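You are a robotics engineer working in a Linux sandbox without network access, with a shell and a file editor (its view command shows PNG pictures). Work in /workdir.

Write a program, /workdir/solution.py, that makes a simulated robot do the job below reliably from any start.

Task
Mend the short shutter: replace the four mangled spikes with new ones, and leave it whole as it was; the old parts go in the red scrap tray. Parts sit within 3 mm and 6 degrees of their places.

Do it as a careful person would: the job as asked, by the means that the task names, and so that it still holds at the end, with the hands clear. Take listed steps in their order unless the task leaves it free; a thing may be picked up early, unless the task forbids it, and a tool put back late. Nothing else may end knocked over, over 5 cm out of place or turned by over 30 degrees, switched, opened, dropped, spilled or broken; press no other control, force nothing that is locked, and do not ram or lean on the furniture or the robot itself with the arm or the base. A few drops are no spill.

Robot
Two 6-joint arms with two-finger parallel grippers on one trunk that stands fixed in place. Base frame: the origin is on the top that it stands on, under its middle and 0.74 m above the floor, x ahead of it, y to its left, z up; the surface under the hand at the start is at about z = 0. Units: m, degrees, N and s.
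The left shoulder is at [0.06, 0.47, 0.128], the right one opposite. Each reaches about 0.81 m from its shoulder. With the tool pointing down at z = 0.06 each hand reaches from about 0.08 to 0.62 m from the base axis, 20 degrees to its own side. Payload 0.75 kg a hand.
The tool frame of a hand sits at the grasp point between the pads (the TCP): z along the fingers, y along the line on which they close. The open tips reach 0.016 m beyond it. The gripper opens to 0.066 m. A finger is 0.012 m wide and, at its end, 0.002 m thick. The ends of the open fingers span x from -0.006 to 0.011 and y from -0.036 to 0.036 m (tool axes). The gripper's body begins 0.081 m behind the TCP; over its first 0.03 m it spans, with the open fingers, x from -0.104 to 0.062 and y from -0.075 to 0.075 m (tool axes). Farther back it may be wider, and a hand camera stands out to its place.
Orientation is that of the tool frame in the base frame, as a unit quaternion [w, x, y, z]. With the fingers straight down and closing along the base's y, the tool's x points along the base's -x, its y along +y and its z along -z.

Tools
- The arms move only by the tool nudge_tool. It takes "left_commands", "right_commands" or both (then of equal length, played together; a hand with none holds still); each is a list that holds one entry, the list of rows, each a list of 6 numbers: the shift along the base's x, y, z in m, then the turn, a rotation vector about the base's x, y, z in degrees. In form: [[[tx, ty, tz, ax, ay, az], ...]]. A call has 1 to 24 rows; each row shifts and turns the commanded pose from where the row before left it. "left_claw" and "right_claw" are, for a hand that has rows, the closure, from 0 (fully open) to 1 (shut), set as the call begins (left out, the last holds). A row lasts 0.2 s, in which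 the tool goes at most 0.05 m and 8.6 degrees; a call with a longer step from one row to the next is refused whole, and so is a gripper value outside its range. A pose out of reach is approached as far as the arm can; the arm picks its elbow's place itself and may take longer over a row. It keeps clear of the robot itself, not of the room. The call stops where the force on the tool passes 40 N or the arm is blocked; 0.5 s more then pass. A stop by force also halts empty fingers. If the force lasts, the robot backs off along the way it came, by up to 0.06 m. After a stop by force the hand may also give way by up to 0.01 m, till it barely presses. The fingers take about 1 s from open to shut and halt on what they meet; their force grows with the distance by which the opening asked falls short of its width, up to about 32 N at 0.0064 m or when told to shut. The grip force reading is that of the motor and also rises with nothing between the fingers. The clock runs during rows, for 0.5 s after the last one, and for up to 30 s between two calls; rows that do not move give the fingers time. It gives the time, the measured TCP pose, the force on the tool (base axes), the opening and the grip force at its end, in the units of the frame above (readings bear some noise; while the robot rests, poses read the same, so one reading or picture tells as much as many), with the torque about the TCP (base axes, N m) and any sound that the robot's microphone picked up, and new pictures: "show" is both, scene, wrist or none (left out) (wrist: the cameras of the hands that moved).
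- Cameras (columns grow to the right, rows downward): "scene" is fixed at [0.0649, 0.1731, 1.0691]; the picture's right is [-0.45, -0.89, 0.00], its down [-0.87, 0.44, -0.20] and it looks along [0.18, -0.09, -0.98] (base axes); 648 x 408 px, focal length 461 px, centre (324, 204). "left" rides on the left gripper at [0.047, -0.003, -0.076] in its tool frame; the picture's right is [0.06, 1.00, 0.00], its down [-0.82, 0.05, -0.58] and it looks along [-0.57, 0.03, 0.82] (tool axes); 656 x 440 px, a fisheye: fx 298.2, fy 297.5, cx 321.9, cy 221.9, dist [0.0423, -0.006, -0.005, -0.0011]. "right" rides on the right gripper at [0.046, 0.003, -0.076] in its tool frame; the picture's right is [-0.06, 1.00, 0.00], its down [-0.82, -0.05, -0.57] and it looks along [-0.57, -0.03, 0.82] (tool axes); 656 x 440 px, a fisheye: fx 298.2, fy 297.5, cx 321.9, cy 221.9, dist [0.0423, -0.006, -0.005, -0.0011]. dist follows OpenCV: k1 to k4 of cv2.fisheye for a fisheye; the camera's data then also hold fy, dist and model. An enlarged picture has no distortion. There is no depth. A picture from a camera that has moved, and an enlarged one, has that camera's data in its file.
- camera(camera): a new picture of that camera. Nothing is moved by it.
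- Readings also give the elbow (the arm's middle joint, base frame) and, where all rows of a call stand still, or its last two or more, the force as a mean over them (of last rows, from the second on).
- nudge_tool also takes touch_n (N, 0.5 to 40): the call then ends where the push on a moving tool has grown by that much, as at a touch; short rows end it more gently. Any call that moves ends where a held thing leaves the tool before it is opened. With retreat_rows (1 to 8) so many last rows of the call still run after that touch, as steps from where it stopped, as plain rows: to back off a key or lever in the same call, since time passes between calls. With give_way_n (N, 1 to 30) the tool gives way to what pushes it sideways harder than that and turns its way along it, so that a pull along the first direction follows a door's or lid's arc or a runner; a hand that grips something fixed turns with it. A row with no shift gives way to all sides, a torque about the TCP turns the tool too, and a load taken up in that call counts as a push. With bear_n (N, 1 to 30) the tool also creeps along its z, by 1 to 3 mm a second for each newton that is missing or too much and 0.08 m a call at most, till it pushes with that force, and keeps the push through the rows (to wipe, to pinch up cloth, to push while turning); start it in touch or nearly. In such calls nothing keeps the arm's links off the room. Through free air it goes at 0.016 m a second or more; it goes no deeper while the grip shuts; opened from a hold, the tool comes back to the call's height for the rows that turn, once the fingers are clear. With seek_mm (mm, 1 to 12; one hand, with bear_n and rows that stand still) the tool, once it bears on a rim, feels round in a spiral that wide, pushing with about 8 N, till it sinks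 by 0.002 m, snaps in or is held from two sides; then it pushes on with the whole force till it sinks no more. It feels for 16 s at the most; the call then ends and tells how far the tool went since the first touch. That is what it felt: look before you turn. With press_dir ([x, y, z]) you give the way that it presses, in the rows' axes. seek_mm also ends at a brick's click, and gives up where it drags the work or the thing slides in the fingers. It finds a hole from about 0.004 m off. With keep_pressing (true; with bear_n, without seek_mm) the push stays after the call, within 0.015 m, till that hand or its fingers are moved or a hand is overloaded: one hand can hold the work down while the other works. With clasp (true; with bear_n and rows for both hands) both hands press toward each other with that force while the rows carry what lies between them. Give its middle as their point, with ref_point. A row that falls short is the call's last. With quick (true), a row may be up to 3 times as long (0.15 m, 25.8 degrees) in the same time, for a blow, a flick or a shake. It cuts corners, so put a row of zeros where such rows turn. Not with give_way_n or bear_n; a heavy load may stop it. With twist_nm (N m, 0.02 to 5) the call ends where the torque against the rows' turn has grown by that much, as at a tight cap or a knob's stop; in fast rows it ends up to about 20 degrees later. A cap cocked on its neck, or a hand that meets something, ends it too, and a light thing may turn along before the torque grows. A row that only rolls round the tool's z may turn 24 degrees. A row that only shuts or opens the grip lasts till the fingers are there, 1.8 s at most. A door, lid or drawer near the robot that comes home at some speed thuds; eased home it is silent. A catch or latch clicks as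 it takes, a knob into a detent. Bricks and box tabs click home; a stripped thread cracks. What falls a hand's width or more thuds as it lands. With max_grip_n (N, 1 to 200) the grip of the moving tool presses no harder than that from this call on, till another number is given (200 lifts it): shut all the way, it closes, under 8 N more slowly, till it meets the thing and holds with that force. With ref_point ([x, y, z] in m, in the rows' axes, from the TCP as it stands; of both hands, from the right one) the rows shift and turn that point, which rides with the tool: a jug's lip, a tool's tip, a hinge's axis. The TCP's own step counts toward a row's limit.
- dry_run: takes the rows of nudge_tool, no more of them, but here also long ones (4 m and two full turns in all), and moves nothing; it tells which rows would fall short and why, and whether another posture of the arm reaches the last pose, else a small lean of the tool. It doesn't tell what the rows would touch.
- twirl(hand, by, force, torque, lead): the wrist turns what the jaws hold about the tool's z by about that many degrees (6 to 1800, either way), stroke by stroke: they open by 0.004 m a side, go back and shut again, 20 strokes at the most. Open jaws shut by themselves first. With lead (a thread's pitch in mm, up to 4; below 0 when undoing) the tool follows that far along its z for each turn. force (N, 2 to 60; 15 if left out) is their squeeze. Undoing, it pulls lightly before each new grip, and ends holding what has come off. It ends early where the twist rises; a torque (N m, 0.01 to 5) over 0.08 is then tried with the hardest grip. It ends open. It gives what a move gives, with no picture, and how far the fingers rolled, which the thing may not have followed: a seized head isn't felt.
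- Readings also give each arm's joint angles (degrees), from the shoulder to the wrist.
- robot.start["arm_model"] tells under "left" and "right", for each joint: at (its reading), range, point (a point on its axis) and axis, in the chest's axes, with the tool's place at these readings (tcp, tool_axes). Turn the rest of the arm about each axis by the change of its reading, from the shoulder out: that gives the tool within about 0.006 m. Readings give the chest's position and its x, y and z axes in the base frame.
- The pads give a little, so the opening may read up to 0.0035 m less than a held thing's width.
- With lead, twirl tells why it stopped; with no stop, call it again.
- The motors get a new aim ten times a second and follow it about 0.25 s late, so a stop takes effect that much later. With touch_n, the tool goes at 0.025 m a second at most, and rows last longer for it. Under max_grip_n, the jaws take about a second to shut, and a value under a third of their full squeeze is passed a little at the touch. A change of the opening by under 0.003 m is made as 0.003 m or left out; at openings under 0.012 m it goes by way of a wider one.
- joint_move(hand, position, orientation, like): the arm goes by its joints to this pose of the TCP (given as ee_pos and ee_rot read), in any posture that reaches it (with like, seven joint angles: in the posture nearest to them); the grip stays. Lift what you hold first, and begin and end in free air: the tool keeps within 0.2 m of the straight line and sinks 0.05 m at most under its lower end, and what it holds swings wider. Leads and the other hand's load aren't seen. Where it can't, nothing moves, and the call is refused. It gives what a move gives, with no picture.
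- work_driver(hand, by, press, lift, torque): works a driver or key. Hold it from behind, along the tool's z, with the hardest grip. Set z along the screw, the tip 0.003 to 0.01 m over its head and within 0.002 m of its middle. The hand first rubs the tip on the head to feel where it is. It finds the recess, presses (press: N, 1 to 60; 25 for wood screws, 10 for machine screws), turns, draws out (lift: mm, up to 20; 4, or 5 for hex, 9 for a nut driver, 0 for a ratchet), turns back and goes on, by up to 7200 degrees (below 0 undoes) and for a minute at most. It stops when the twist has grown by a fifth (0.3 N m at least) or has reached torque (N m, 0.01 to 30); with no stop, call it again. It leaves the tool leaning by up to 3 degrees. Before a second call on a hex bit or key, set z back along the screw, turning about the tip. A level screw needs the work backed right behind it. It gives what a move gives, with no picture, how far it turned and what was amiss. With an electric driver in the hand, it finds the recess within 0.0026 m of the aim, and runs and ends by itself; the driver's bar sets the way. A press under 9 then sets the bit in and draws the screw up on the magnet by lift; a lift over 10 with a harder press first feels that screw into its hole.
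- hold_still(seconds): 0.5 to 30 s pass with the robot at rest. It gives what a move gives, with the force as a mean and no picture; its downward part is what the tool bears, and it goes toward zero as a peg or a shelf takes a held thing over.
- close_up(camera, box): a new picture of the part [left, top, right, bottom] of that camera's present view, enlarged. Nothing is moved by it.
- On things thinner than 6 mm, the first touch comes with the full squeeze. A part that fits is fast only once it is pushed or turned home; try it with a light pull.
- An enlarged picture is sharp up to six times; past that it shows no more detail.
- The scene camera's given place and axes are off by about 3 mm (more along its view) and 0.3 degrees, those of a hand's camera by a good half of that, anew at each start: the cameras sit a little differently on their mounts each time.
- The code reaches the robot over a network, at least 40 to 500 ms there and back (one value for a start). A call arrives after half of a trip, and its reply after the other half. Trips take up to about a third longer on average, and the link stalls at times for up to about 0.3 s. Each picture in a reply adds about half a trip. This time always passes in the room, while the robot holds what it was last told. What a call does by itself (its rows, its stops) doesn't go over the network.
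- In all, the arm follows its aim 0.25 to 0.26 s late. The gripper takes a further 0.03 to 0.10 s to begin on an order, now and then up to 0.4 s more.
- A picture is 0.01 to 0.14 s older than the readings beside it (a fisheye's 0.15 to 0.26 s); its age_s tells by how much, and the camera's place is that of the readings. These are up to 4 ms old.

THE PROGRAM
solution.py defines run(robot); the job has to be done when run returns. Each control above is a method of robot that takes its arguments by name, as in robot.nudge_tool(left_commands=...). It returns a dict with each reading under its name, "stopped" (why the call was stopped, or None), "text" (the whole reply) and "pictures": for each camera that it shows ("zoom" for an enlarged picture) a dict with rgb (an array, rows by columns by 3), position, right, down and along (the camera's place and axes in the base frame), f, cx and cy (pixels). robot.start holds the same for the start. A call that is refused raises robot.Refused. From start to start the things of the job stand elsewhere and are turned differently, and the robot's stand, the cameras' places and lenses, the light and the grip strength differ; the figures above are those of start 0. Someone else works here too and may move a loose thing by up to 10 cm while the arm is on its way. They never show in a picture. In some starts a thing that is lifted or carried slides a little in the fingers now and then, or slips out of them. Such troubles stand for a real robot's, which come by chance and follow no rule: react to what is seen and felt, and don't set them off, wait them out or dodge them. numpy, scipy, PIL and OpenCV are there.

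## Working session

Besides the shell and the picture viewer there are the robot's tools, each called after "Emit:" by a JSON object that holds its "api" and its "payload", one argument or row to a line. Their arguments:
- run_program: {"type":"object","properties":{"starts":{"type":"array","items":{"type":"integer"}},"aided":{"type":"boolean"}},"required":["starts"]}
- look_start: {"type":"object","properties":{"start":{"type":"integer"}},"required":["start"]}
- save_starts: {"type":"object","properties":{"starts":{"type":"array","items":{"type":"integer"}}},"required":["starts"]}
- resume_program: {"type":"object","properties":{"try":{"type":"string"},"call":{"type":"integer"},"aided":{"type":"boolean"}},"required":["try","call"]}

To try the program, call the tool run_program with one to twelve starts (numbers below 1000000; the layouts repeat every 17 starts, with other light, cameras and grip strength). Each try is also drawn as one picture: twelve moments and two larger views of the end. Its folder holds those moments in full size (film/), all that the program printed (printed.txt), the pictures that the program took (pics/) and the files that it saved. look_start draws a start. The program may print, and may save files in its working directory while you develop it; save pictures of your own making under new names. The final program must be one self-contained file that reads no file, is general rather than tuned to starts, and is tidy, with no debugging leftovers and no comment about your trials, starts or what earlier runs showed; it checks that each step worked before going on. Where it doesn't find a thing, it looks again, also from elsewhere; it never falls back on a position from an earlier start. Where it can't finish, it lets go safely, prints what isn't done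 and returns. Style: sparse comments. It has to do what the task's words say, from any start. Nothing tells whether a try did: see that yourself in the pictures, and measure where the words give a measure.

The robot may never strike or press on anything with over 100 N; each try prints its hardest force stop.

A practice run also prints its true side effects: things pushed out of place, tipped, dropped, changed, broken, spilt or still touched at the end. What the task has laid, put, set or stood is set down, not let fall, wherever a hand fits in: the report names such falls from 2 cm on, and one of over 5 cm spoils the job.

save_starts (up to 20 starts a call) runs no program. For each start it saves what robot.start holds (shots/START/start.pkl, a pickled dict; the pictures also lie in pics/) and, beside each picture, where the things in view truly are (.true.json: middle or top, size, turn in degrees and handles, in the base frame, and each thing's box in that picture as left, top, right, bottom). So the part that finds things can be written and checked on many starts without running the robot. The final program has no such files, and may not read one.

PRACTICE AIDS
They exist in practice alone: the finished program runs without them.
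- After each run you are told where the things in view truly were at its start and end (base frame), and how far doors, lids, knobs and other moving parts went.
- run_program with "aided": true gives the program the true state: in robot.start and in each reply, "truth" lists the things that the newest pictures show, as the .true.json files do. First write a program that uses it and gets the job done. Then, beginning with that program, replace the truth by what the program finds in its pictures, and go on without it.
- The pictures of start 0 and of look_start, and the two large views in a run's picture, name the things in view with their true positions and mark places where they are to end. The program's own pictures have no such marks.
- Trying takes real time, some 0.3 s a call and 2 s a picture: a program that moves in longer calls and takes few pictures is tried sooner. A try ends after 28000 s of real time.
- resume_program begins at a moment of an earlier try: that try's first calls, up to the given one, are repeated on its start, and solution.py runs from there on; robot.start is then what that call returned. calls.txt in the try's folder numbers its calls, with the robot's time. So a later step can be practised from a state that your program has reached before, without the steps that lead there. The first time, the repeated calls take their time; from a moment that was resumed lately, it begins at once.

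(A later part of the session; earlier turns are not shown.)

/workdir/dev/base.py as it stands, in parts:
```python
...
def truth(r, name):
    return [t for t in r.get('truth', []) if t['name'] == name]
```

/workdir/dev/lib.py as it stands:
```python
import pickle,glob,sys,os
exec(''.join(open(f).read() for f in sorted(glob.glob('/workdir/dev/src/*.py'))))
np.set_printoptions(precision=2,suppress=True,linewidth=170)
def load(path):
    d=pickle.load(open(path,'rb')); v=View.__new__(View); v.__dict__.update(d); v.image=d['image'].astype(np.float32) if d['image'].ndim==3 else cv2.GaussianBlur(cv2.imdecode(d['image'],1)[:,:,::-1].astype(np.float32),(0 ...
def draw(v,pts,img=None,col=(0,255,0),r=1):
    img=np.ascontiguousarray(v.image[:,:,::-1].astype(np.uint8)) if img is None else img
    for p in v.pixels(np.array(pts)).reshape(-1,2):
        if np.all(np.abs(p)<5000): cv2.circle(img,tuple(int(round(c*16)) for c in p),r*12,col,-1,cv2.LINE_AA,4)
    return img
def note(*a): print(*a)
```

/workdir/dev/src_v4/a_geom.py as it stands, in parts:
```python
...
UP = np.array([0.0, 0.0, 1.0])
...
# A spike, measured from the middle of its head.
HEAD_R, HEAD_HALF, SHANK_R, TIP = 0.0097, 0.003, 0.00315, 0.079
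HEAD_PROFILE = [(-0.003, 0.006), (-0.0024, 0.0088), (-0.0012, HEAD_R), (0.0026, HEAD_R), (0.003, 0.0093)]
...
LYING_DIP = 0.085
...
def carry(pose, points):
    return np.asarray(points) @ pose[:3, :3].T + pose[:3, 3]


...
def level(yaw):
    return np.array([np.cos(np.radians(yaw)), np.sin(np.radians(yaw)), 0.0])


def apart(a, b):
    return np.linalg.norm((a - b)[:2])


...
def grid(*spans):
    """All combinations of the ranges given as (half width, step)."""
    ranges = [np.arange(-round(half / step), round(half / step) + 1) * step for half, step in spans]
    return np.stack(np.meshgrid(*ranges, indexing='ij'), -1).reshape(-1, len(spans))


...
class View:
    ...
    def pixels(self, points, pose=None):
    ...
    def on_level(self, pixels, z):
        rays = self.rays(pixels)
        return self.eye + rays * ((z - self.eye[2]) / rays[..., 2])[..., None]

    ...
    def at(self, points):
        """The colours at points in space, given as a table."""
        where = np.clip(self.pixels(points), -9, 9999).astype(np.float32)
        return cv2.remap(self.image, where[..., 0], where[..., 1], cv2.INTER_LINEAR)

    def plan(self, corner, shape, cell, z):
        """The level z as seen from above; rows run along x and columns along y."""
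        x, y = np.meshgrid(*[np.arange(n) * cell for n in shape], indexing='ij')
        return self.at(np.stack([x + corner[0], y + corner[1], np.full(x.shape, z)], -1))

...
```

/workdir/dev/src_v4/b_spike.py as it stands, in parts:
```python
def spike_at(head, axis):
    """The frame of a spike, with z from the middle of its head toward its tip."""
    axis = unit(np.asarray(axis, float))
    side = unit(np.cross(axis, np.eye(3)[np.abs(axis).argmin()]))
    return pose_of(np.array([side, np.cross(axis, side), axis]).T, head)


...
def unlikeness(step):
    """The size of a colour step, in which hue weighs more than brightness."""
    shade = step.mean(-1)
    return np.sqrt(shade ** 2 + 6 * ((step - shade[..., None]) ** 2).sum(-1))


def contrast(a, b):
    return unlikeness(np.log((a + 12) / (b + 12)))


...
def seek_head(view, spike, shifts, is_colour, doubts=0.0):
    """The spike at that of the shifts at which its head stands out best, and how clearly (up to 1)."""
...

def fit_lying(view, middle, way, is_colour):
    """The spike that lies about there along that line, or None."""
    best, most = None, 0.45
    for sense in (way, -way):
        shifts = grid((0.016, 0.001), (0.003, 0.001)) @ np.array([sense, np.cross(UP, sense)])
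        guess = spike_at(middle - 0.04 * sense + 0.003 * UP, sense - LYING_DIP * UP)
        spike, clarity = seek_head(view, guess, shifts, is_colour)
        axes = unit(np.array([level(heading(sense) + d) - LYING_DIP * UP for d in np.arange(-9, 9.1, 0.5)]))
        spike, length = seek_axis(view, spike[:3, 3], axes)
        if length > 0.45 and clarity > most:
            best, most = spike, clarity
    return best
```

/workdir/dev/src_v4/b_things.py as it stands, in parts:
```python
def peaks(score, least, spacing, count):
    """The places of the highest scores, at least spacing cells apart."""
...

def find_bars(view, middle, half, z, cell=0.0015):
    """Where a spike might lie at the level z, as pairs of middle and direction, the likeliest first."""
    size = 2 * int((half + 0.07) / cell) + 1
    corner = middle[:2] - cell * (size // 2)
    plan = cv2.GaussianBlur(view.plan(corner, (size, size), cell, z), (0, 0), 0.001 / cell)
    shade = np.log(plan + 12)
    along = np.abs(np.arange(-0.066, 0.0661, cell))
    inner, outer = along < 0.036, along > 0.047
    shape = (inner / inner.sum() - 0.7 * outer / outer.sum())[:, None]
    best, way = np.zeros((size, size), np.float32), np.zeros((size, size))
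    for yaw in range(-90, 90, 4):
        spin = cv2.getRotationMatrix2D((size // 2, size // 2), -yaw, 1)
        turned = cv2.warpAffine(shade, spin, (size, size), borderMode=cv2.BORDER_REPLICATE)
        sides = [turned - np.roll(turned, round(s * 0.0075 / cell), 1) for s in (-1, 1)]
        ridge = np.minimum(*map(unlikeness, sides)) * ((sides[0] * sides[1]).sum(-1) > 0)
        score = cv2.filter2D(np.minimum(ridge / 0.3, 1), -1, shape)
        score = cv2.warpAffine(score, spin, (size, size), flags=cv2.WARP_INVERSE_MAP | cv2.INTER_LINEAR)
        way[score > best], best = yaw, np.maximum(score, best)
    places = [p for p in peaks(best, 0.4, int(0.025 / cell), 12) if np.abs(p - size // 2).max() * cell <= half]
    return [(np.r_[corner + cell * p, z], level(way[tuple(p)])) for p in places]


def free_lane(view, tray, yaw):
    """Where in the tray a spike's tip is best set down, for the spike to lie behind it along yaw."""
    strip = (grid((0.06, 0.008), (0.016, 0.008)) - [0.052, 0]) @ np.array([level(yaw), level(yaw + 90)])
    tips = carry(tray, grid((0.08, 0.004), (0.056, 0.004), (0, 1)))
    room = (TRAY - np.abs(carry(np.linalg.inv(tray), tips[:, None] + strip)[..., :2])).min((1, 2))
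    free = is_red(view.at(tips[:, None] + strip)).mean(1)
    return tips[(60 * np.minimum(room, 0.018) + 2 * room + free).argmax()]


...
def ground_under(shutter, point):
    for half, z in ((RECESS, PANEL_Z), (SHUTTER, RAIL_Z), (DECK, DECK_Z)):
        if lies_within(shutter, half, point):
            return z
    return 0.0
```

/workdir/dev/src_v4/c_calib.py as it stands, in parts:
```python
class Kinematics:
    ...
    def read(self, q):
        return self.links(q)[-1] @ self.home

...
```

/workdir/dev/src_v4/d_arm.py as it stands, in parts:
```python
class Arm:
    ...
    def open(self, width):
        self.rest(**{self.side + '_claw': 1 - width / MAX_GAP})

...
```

Emit:
{"api": "resume_program", "payload": {
  "try": "019_start54",
  "call": 140,
  "aided": true
}}

```text
start 54: the program ran to its end; ended at 270 s after 9 calls; force stops 0; side effects: none; picture: runs/023_start54/film.png
truly, at the start (base frame, m): short shutter middle [0.348, 0.1, 0.067], turned -90.0 degrees; blue spike middle [0.257, 0.407, 0.045], turned -103.0 degrees; blue spike middle [0.306, 0.396, 0.045], turned -103.0 degrees; blue spike middle [0.356, 0.384, 0.045], turned -103.0 degrees; blue spike middle [0.409, 0.371, 0.045], turned -103.0 degrees; mangled spike middle [0.258, 0.24, 0.046], turned -90.0 degrees; mangled spike middle [0.438, 0.24, 0.046], turned -90.0 degrees; mangled spike middle [0.258, -0.04, 0.046], turned -90.0 degrees; mangled spike middle [0.438, -0.04, 0.046], turned -90.0 degrees; spike tray top [0.269, -0.203, 0.004], turned -84.0 degrees; tank cover middle [0.433, -0.425, 0.02], turned -90.0 degrees; thumb nut middle [0.288, -0.452, 0.008], turned -90.0 degrees; thumb nut middle [0.288, -0.51, 0.008], turned -90.0 degrees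; thumb nut middle [0.288, -0.394, 0.008], turned -90.0 degrees; paint tank middle [0.328, -0.645, 0.071], turned -90.0 degrees; thumb nut middle [0.288, -0.336, 0.008], turned -90.0 degrees
truly, at the end (base frame, m): short shutter middle [0.348, 0.1, 0.067], turned -90.0 degrees; blue spike middle [0.297, -0.036, 0.074], turned 28.0 degrees; blue spike middle [0.177, 0.467, 0.007], turned 178.0 degrees; blue spike middle [0.358, 0.33, 0.007], turned -93.0 degrees; blue spike middle [0.374, 0.145, 0.077], turned -122.0 degrees; mangled spike middle [0.258, 0.24, 0.046], turned -90.0 degrees; mangled spike middle [0.438, 0.24, 0.046], turned -90.0 degrees; mangled spike middle [0.258, -0.04, 0.046], turned -90.0 degrees; mangled spike middle [0.285, -0.008, 0.074], turned -166.0 degrees; spike tray top [0.269, -0.203, 0.004], turned -84.0 degrees; paint tank middle [0.328, -0.645, 0.071], turned -90.0 degrees; thumb nut middle [0.288, -0.51, 0.008], turned -90.0 degrees; thumb nut middle [0.288, -0.452, 0.008], turned -90.0 degrees; flat brown box inner wall middle [0.303, 0.546, 0.002], turned to -0.0 degrees (shut 90.0, open 0.0); drilled block middle [0.335, 0.389, 0.02], turned -104.0 degrees; flat brown box wall top middle [0.303, 0.575, 0.002], turned to -0.0 degrees (shut 90.0, open 0.0)
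truly, parts that move: flat brown box inner wall turns from 90 (shut) to 0 (open) degrees: -0 at the start, -0 to -0 on the way, -0 at the end; flat brown box wall top turns from 90 (shut) to 0 (open) degrees: -0 at the start, -0 to -0 on the way, -0 at the end; flat brown box front wall turns from 90 (shut) to 0 (open) degrees: -0 at the start, -0 to -0 on the way, -0 at the end; flat brown box left front ear turns from 90 (shut) to 0 (open) degrees: -0 at the start, -0 to -0 on the way, -0 at the end; flat brown box right front ear turns from 90 (shut) to 0 (open) degrees: -0 at the start, -0 to -0 on the way, -0 at the end; flat brown box left side turns from 90 (shut) to 0 (open) degrees: -0 at the start, -0 to -0 on the way, -0 at the end
```

```bash
cd /workdir/dev; cat > t_ly1.py <<'EOF'
from lib import *
for n,run in enumerate(sys.argv[1:]):
    rows=[]
    for i in (1,0):
        r=[]
        for j in (3,2,1,0):
            v=load('../runs/%s/s%d%d.pkl'%(run,i,j)); r.append(cv2.resize(np.clip(v.image[:,:,::-1]*1.1,0,255).astype(np.uint8),(480,480),interpolation=cv2.INTER_AREA))
        rows.append(np.hstack(r))
    print(v.size)
    cv2.imwrite('/tmp/m%d.png'%n,np.vstack(rows))
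EOF
python3 t_ly1.py 020_start53 021_start55
```

```text
[648 408]
[648 408]
```

View /tmp/m1.png

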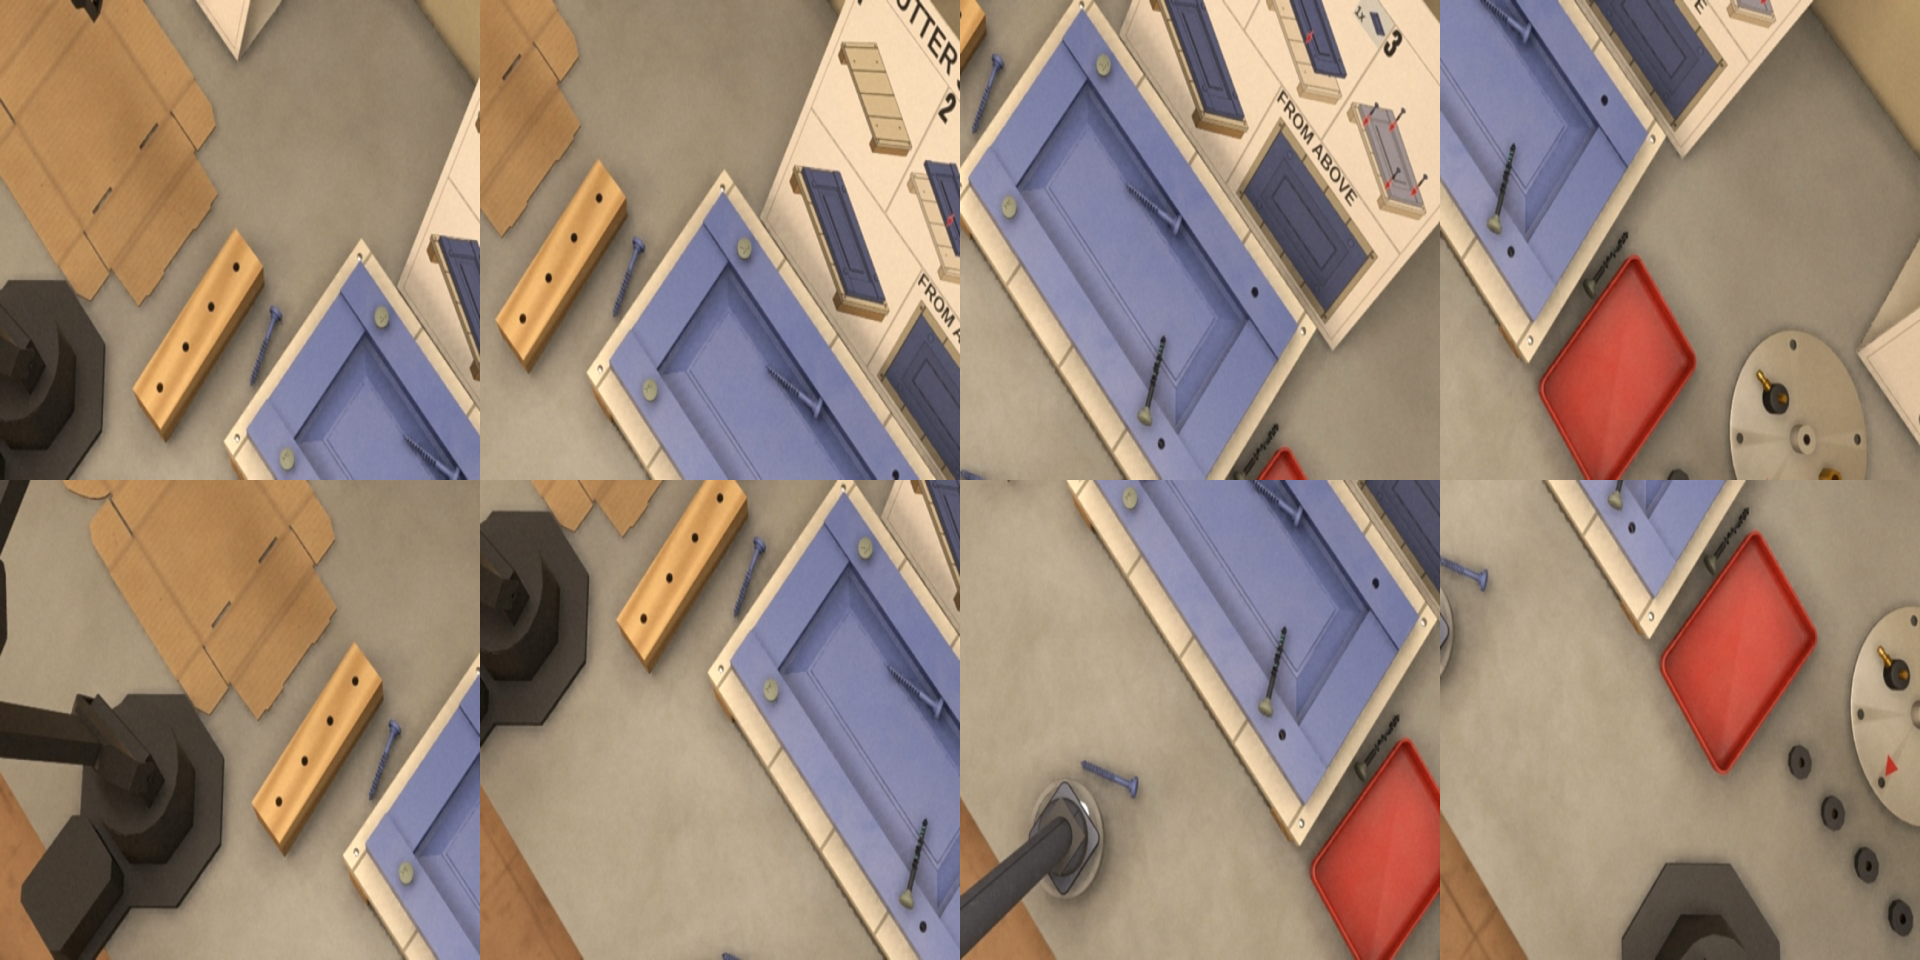

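```bash
cd /workdir/dev; cat > t_ly2.py <<'EOF'
from lib import *
ims=[]
for run in sorted(glob.glob('../runs/019*')):
    a,b=load(run+'/v001_s.pkl'),load(run+'/after.pkl')
    corner,cell,shape=np.array([0.02,-0.5]),0.002,(310,600)
    A,B=a.plan(corner,shape,cell,0.04),b.plan(corner,shape,cell,0.04)
    d=np.log((B+12)/(A+12)); print(np.median(d,axis=(0,1))*100, np.median(unlikeness(d)))
    D=unlikeness(d-np.median(d,axis=(0,1)))
    im=cv2.cvtColor(np.clip(D/0.4*255,0,255).astype(np.uint8),cv2.COLOR_GRAY2BGR)
    for t in b.truth:
        if t['name'].endswith(' spike') and t.get('tilt',0)>30:
            p=(b.on_level(b.pixels(np.array(t['centre'])),0.04)[:2]-corner)/cell
            cv2.circle(im,(int(p[1]),int(p[0])),28,(255,128,0) if t['name'][0]=='b' else (0,255,0),1)
    ims.append(im[::-1,::-1])
cv2.imwrite('/tmp/m.png',np.vstack([np.hstack(ims[k:k+2]) for k in range(0,6,2)]))
EOF
python3 t_ly2.py
```

```text
[-1.49 -1.54 -1.62] 0.02320502
[-0.01  0.   -0.  ] 0.015046747
[-0.1  -0.09 -0.09] 0.016439505
[-0.39 -0.46 -0.46] 0.02763619
[-0.33 -0.36 -0.38] 0.030436944
[0. 0. 0.] 0.02086802
```

View /tmp/m.png

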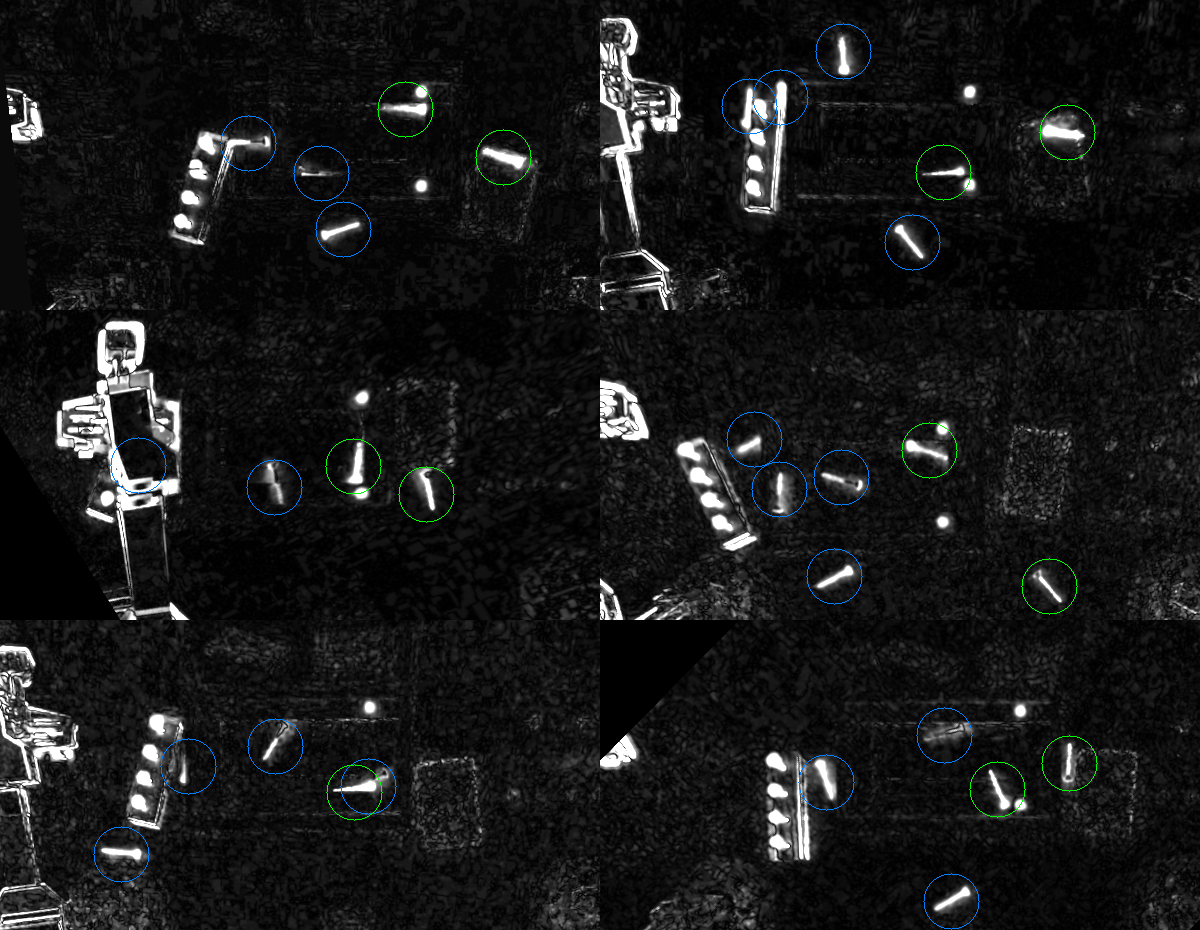

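```bash
cd /workdir/dev; cat > t_ly3.py <<'EOF'
from lib import *
import time
RIBS = 0.052
def find_ribs(view, middle, half, cell=0.0005):
    size = 2 * int((half + 0.025) / cell) + 1
    corner = middle[:2] - cell * (size // 2)
    shade = np.log(view.plan(corner, (size, size), cell, middle[2]).mean(-1) + 12)
    offsets = np.abs(np.arange(-0.02, 0.0201, cell))
    core, flanks = offsets < 0.0035, (offsets > 0.0065) & (offsets < 0.01)
    best, way = np.zeros((size, size), np.float32), np.zeros((size, size))
    for yaw in range(-90, 90, 4):
        spin = cv2.getRotationMatrix2D((size // 2, size // 2), -yaw, 1)
        turned = cv2.GaussianBlur(cv2.warpAffine(shade, spin, (size, size), borderMode=cv2.BORDER_REPLICATE), (0,0), SG, sigmaY=0.5)
        rough = np.clip(np.abs(turned - cv2.blur(turned, (1, 7))) / SAT - 0.2, 0, 1)
        score = cv2.sepFilter2D(rough, -1, core / core.sum() - flanks / flanks.sum(), np.ones(len(offsets)) / len(offsets))
        score = cv2.warpAffine(score, spin, (size, size), flags=cv2.WARP_INVERSE_MAP | cv2.INTER_LINEAR)
        way[score > best], best = yaw, np.maximum(score, best)
    places = [p for p in peaks(best, 0.1, int(0.025 / cell), 6) if np.abs(p - size // 2).max() * cell <= half]
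    return [(np.r_[corner + cell * p, middle[2]], level(way[tuple(p)]), best[tuple(p)]) for p in places]
SG,SAT=float(sys.argv[1]),float(sys.argv[2])
pos,neg=[],[]
for f in sorted(glob.glob('../runs/019*/%s*_?.pkl'%sys.argv[3])):
    if '/v' in f: continue
    v=load(f); c=np.array(v.truth['centre']); z=ground_under(v.shutter,c)+0.005
    al=[np.array(t['centre']) for t in load(f[:20]+'after.pkl').truth if t['name'].endswith(' spike') and t.get('tilt',0)>30]
    t0=time.time(); r=find_ribs(v,np.r_[c[:2],z],0.06)
    hit=[s for m,w,s in r if apart(m,c)<0.024]
    oth=[s for m,w,s in r if min(apart(m,a) for a in al)>0.05]
    pos.append(max(hit,default=0)); neg.append(max(oth,default=0))
    if len(sys.argv)>4: print(f[17:25],v.truth['name'][0],v.truth['tilt'],'%.2f %.2f'%(pos[-1],neg[-1]),'%.2f'%(time.time()-t0))
print(np.sort(pos)[:12],np.sort(neg)[::-1][:12])
EOF
for a in "1 0.03" "1 0.05" "2 0.03" "1 0.02"; do python3 t_ly3.py $a z; done; python3 t_ly3.py 1 0.03 w
```

```text
[0.4  0.43 0.43 0.44 0.46 0.49 0.51 0.52 0.53 0.55 0.58 0.62] [0.43 0.38 0.37 0.36 0.35 0.35 0.34 0.34 0.33 0.31 0.31 0.  ]
[0.35 0.38 0.38 0.4  0.41 0.44 0.47 0.5  0.51 0.51 0.52 0.57] [0.37 0.33 0.32 0.32 0.32 0.32 0.29 0.29 0.29 0.27 0.   0.  ]
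[0.41 0.45 0.45 0.45 0.47 0.48 0.5  0.56 0.57 0.58 0.65 0.66] [0.46 0.45 0.44 0.42 0.41 0.4  0.39 0.38 0.38 0.36 0.   0.  ]
[0.   0.42 0.46 0.48 0.48 0.49 0.5  0.5  0.53 0.54 0.57 0.59] [0.46 0.42 0.4  0.4  0.38 0.38 0.38 0.37 0.37 0.37 0.36 0.36]
[0.   0.   0.32 0.35 0.37 0.42 0.42 0.46 0.49 0.51 0.52 0.53] [0.4  0.38 0.37 0.37 0.35 0.34 0.33 0.32 0.31 0.3  0.3  0.29]
```

```bash
cd /workdir/dev; cat >> t_ly3.py <<'EOF'
fs=sorted(glob.glob('../runs/019*/%s*_?.pkl'%sys.argv[3]))
ims=[]
for k in list(np.argsort(pos)[:10])+list(np.argsort(neg)[::-1][:10]):
    f=fs[k]; v=load(f); c=np.array(v.truth['centre']); z=ground_under(v.shutter,c)+0.005
    im=None
    im=draw(v,[c],im,(0,0,255),3)
    for m,w,s in find_ribs(v,np.r_[c[:2],z],0.06):
        im=draw(v,[m+t*w for t in np.linspace(-0.02,0.02,5)],im,(0,255,0),2); cv2.putText(im,'%.2f'%s,tuple(int(a) for a in v.pixels(m)+10),0,0.9,(0,255,255),2)
    im=cv2.resize(im,(330,330),interpolation=cv2.INTER_AREA); cv2.putText(im,f[17:25],(3,14),0,0.5,(0,255,255),1); ims.append(im)
cv2.imwrite('/tmp/m.png',np.vstack([np.hstack(ims[k:k+5]) for k in range(0,20,5)]))
EOF
python3 t_ly3.py 1 0.03 z
```

```text
[0.4  0.43 0.43 0.44 0.46 0.49 0.51 0.52 0.53 0.55 0.58 0.62] [0.43 0.38 0.37 0.36 0.35 0.35 0.34 0.34 0.33 0.31 0.31 0.  ]
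```

View /tmp/m.png

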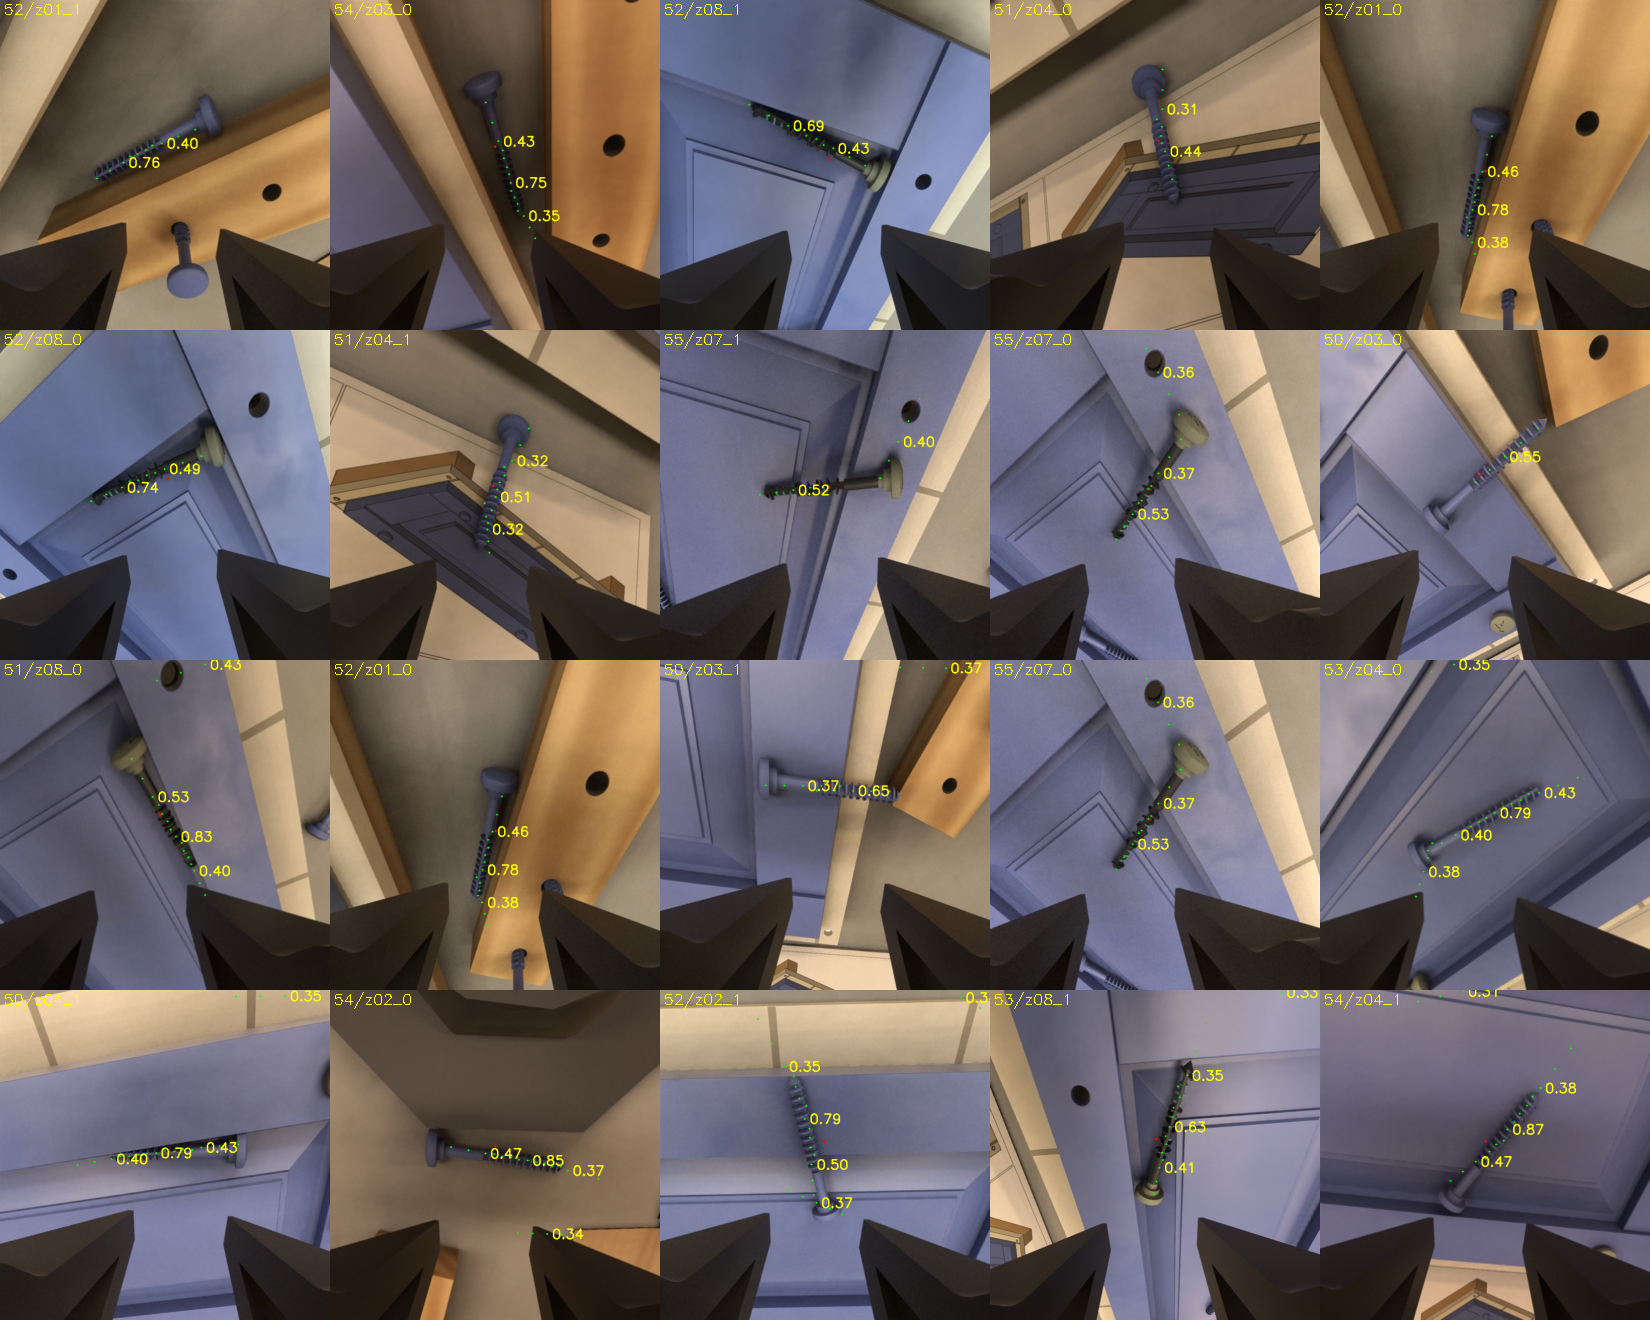

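```bash
cd /workdir/dev; python3 - <<'EOF'
import re
p='src/b_things.py'; s=open(p).read()
a=s.index('def find_bars'); b=s.index('def free_lane')
s=s[:a]+'''def find_ribs(view, place, half, cell=0.0005):
    """The ribbed parts of spikes that lie within half of the place, as pairs of middle and direction."""
    size = 2 * int((half + 0.025) / cell) + 1
    corner = place[:2] - cell * (size // 2)
    shade = np.log(view.plan(corner, (size, size), cell, place[2]).mean(-1) + 12)
    offsets = np.abs(np.arange(-0.02, 0.0201, cell))
    core, flanks = offsets < 0.0035, (offsets > 0.0065) & (offsets < 0.01)
    across, along = core / core.sum() - flanks / flanks.sum(), np.ones(len(offsets)) / len(offsets)
    best, way = np.zeros((size, size), np.float32), np.zeros((size, size))
    for yaw in range(-90, 90, 4):
        spin = cv2.getRotationMatrix2D((size // 2, size // 2), -yaw, 1)
        turned = cv2.blur(cv2.warpAffine(shade, spin, (size, size), borderMode=cv2.BORDER_REPLICATE), (3, 1))
        rough = np.clip(np.abs(turned - cv2.blur(turned, (1, 7))) / 0.035 - 0.2, 0, 1)
        score = cv2.sepFilter2D(rough, -1, across, along)
        score = cv2.warpAffine(score, spin, (size, size), flags=cv2.WARP_INVERSE_MAP | cv2.INTER_LINEAR)
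        way[score > best], best = yaw, np.maximum(score, best)
    places = [p for p in peaks(best, 0.42, int(0.035 / cell), 4) if np.abs(p - size // 2).max() * cell <= half]
    return [(np.r_[corner + cell * p, place[2]], level(way[tuple(p)])) for p in places]


def likely_places(before, now, near):
    """Where to look for a spike that was lost near that place; first where the scene has changed."""
    places = grid((0.24, 0.002), (0.5, 0.002), (0, 1)).reshape(241, 501, 3) + [0.32, 0.1, 0.04]
    change = cv2.GaussianBlur(np.minimum(contrast(before.at(places), now.at(places)) / 0.25, 1) ** 2, (0, 0), 6)
    score = (np.minimum(change, 0.2) + 0.003) * np.exp(-np.linalg.norm((places - near)[..., :2], axis=-1) / 0.12)
    return [places[tuple(p)] for p in peaks(score, 0, 38, 30)]


'''+s[b:]
open(p,'w').write(s)
p='src/b_spike.py'; s=open(p).read()
a=s.index('def fit_lying')
s=s[:a]+'''def fit_lying(view, ribs, way, is_colour):
    """The spike that lies along that line with its ribs about there, or None."""
    fits = []
    for sense in (way, -way):
        shifts = grid((0.008, 0.001), (0.005, 0.001)) @ np.array([sense, np.cross(UP, sense)])
        guess = spike_at(ribs - RIBS * (sense - LYING_DIP * UP), sense - LYING_DIP * UP)
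        fits.append(seek_head(view, guess, shifts, is_colour))
    spike, clarity = max(fits, key=lambda fit: fit[1])
    DBG[:] = sorted(f[1] for f in fits)
    return spike_at(spike[:3, 3], ribs - spike[:3, 3]) if clarity > 0.3 else None

DBG = []

'''
open(p,'w').write(s)
p='src/a_geom.py'; s=open(p).read()
s=s.replace("HEAD_R, HEAD_HALF, SHANK_R, TIP = 0.0097, 0.003, 0.00315, 0.079","HEAD_R, HEAD_HALF, SHANK_R, RIBS, TIP = 0.0097, 0.003, 0.00315, 0.053, 0.079")
open(p,'w').write(s)
EOF
cat > t_ly4.py <<'EOF'
from lib import *
ims=[]
for f in sorted(glob.glob('../runs/019*/z*_?.pkl')):
    v=load(f); c=np.array(v.truth['centre']); z=ground_under(v.shutter,c)+0.005; new=v.truth['name'][0]=='b'
    out=[]
    for m,w in find_ribs(v,np.r_[c[:2],z],0.06):
        s=fit_lying(v,m,w,is_new if new else is_old); d=list(DBG)
        o=fit_lying(v,m,w,is_old if new else is_new); 
        e=None if s is None else carry(np.linalg.inv(s),c)-0.038*UP
        out.append('[%s cl %.2f/%.2f other %.2f]'%('-' if s is None else 'al %5.1f off %4.1f ribs %4.1f'%(1000*e[2],1000*abs(np.cross(s[:3,2],c-s[:3,3])[2]),1000*apart(m,s[:3,3])),d[1],d[0],DBG[1]))
    print(f[17:25],v.truth['name'][0],'t%3d dz %3d'%(v.truth['tilt'],1000*(c[2]-z)),*out)
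EOF
python3 t_ly4.py
```

```text
50/z01_0 b t 85 dz   2 [al   1.5 off  1.7 ribs 53.0 cl 1.00/0.00 other 0.33]
50/z01_1 b t 85 dz   2 [al   3.1 off  1.9 ribs 56.1 cl 1.00/0.00 other 0.31]
50/z03_0 b t 82 dz  -5 [al  -8.2 off  0.0 ribs 46.0 cl 0.81/0.00 other 0.20]
50/z03_1 b t 82 dz  -5 [al  -5.0 off  1.2 ribs 45.2 cl 0.47/0.00 other 0.18]
50/z04_0 b t 83 dz  -7 [al   2.9 off  1.3 ribs 48.0 cl 0.74/0.31 other 0.17]
50/z04_1 b t 83 dz  -7 [al   1.3 off  2.8 ribs 46.0 cl 0.65/0.10 other 0.00]
50/z07_0 m t 85 dz   5 [al  -4.1 off  0.2 ribs 54.0 cl 0.60/0.23 other 0.00]
50/z07_1 m t 85 dz   5 [al  -6.0 off  4.2 ribs 51.2 cl 0.53/0.17 other 0.00]
50/z08_0 m t 85 dz  -8 [al  -0.7 off  4.0 ribs 51.0 cl 1.00/0.24 other 0.52]
50/z08_1 m t 85 dz  -8 [al  -0.3 off  0.5 ribs 49.2 cl 0.92/0.00 other 0.53]
51/z01_0 b t 85 dz   2 [al   0.4 off  2.8 ribs 56.0 cl 1.00/0.00 other 0.41]
51/z01_1 b t 85 dz   2 [al   0.7 off  3.6 ribs 55.0 cl 1.00/0.00 other 0.31]
51/z02_0 b t127 dz  27 [- cl 0.05/0.00 other 0.18]
51/z02_1 b t127 dz  27 [- cl 0.06/0.00 other 0.20]
51/z03_0 b t 85 dz   2 [al   0.8 off  3.0 ribs 54.0 cl 0.95/0.00 other 0.38]
51/z03_1 b t 85 dz   2 [al   1.3 off  3.3 ribs 54.0 cl 0.89/0.00 other 0.48]
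51/z04_0 b t144 dz  34 [al -13.2 off  0.9 ribs 45.1 cl 0.46/0.36 other 0.47]
51/z04_1 b t144 dz  34 [al -15.0 off  7.9 ribs 45.0 cl 0.61/0.32 other 0.46]
51/z07_0 m t105 dz  19 [- cl 0.26/0.17 other 0.00]
51/z07_1 m t105 dz  19 [al  16.4 off  5.8 ribs 56.0 cl 0.49/0.25 other 0.00]
51/z08_0 m t 83 dz  -7 [al  -1.2 off  3.0 ribs 48.1 cl 0.95/0.31 other 0.50]
51/z08_1 m t 83 dz  -7 [al   0.3 off  1.0 ribs 52.0 cl 1.00/0.00 other 0.55]
52/z01_0 b t 86 dz   2 [al -10.6 off  3.5 ribs 54.1 cl 1.00/0.00 other 0.40]
52/z01_1 b t 86 dz   2 [al -10.6 off  3.6 ribs 55.0 cl 0.97/0.00 other 0.38]
52/z02_0 b t 89 dz   0 [al   0.2 off  7.0 ribs 51.0 cl 0.72/0.00 other 0.16]
52/z02_1 b t 89 dz   0 [al   3.5 off  8.3 ribs 47.0 cl 0.58/0.00 other 0.48]
52/z07_0 m t 85 dz   2 [al   3.0 off  7.5 ribs 50.0 cl 0.82/0.22 other 0.00]
52/z07_1 m t 85 dz   2 [al   4.7 off  8.0 ribs 58.0 cl 0.71/0.05 other 0.00]
52/z08_0 m t 85 dz  -8 [al  -7.1 off  8.5 ribs 53.0 cl 0.86/0.00 other 0.55]
52/z08_1 m t 85 dz  -8 [al -10.2 off  8.8 ribs 54.0 cl 0.73/0.00 other 0.65]
53/z01_0 b t 85 dz   2 [al  -1.9 off  3.9 ribs 50.0 cl 0.95/0.00 other 0.46]
53/z01_1 b t 85 dz   2 [al  -1.4 off  3.5 ribs 51.0 cl 1.00/0.00 other 0.38]
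53/z02_0 b t 85 dz   2 [al  -3.7 off  4.1 ribs 50.0 cl 0.64/0.00 other 0.37]
53/z02_1 b t 85 dz   2 [- cl 0.30/0.00 other 0.43]
53/z03_0 b t 83 dz  -1 [al   4.9 off  0.5 ribs 53.0 cl 0.94/0.25 other 0.07]
53/z03_1 b t 83 dz  -1 [al   6.3 off  0.1 ribs 53.0 cl 0.77/0.31 other 0.00]
53/z04_0 b t 85 dz   2 [al  -3.7 off  5.7 ribs 46.0 cl 0.80/0.24 other 0.00]
53/z04_1 b t 85 dz   2 [al   1.5 off  5.5 ribs 55.0 cl 0.70/0.38 other 0.00]
53/z07_0 m t 85 dz   2 [al  -9.7 off  1.3 ribs 51.2 cl 0.74/0.22 other 0.00] [al   1.7 off  1.8 ribs 52.2 cl 0.46/0.33 other 0.00]
53/z07_1 m t 85 dz   2 [al  -9.0 off  0.5 ribs 52.2 cl 0.76/0.43 other 0.00] [al   0.1 off  1.4 ribs 50.2 cl 0.39/0.07 other 0.00]
53/z08_0 m t 90 dz  -4 [al  -2.5 off  5.7 ribs 45.0 cl 0.38/0.00 other 0.38]
53/z08_1 m t 90 dz  -4 [al  -1.5 off  4.4 ribs 46.3 cl 0.36/0.00 other 0.40]
54/z01_0 b t 76 dz  -4 [al -26.2 off  0.8 ribs 52.1 cl 0.60/0.12 other 1.00]
54/z01_1 b t 76 dz  -4 [al  61.5 off  8.1 ribs 56.1 cl 0.61/0.50 other 1.00] [al   3.0 off  8.4 ribs 47.0 cl 0.51/0.34 other 0.16]
54/z02_0 b t 85 dz   2 [al  -2.1 off  5.4 ribs 56.0 cl 0.89/0.00 other 0.28]
54/z02_1 b t 85 dz   2 [al  -3.2 off  5.5 ribs 55.1 cl 0.97/0.00 other 0.30]
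54/z03_0 b t 86 dz   2 [al  -7.7 off  3.1 ribs 54.0 cl 0.76/0.00 other 0.45]
54/z03_1 b t 86 dz   2 [al  -7.7 off  3.9 ribs 48.2 cl 0.62/0.00 other 0.33]
54/z04_0 b t 90 dz  -1 [al   2.9 off  5.4 ribs 52.0 cl 0.72/0.20 other 0.00]
54/z04_1 b t 90 dz  -1 [al   2.7 off  5.0 ribs 53.0 cl 0.65/0.39 other 0.00]
54/z08_0 m t 80 dz  -8 [al  -0.0 off  5.6 ribs 49.0 cl 1.00/0.00 other 0.63]
54/z08_1 m t 80 dz  -8 [al  -0.6 off  7.5 ribs 51.0 cl 1.00/0.29 other 0.72] [- cl 0.26/0.00 other 0.34]
55/z01_0 b t 85 dz   2 [al   3.0 off  1.1 ribs 46.0 cl 1.00/0.00 other 0.32]
55/z01_1 b t 85 dz   2 [al   2.5 off  2.4 ribs 46.0 cl 1.00/0.00 other 0.31]
55/z02_0 b t 85 dz   2 [al   1.5 off  0.4 ribs 57.0 cl 1.00/0.00 other 0.33]
55/z02_1 b t 85 dz   2 [al   1.2 off  0.9 ribs 55.0 cl 1.00/0.00 other 0.31]
55/z03_0 b t 92 dz  -3 [al  -4.1 off  1.3 ribs 46.0 cl 0.76/0.31 other 0.00]
55/z03_1 b t 92 dz  -3 [al  -6.7 off  0.5 ribs 47.0 cl 0.79/0.10 other 0.00]
55/z06_0 m t 85 dz   2 [al  -4.7 off  2.2 ribs 54.1 cl 0.59/0.44 other 0.00]
55/z06_1 m t 85 dz   2 [al  -1.4 off  0.1 ribs 54.0 cl 0.53/0.13 other 0.00] [al  -8.5 off  1.0 ribs 47.0 cl 0.46/0.33 other 0.00]
55/z07_0 m t 82 dz   4 [al  -1.0 off  0.0 ribs 55.0 cl 1.00/0.01 other 0.33]
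55/z07_1 m t 82 dz   4 [al  -0.1 off  0.5 ribs 59.0 cl 0.99/0.00 other 0.36]
```

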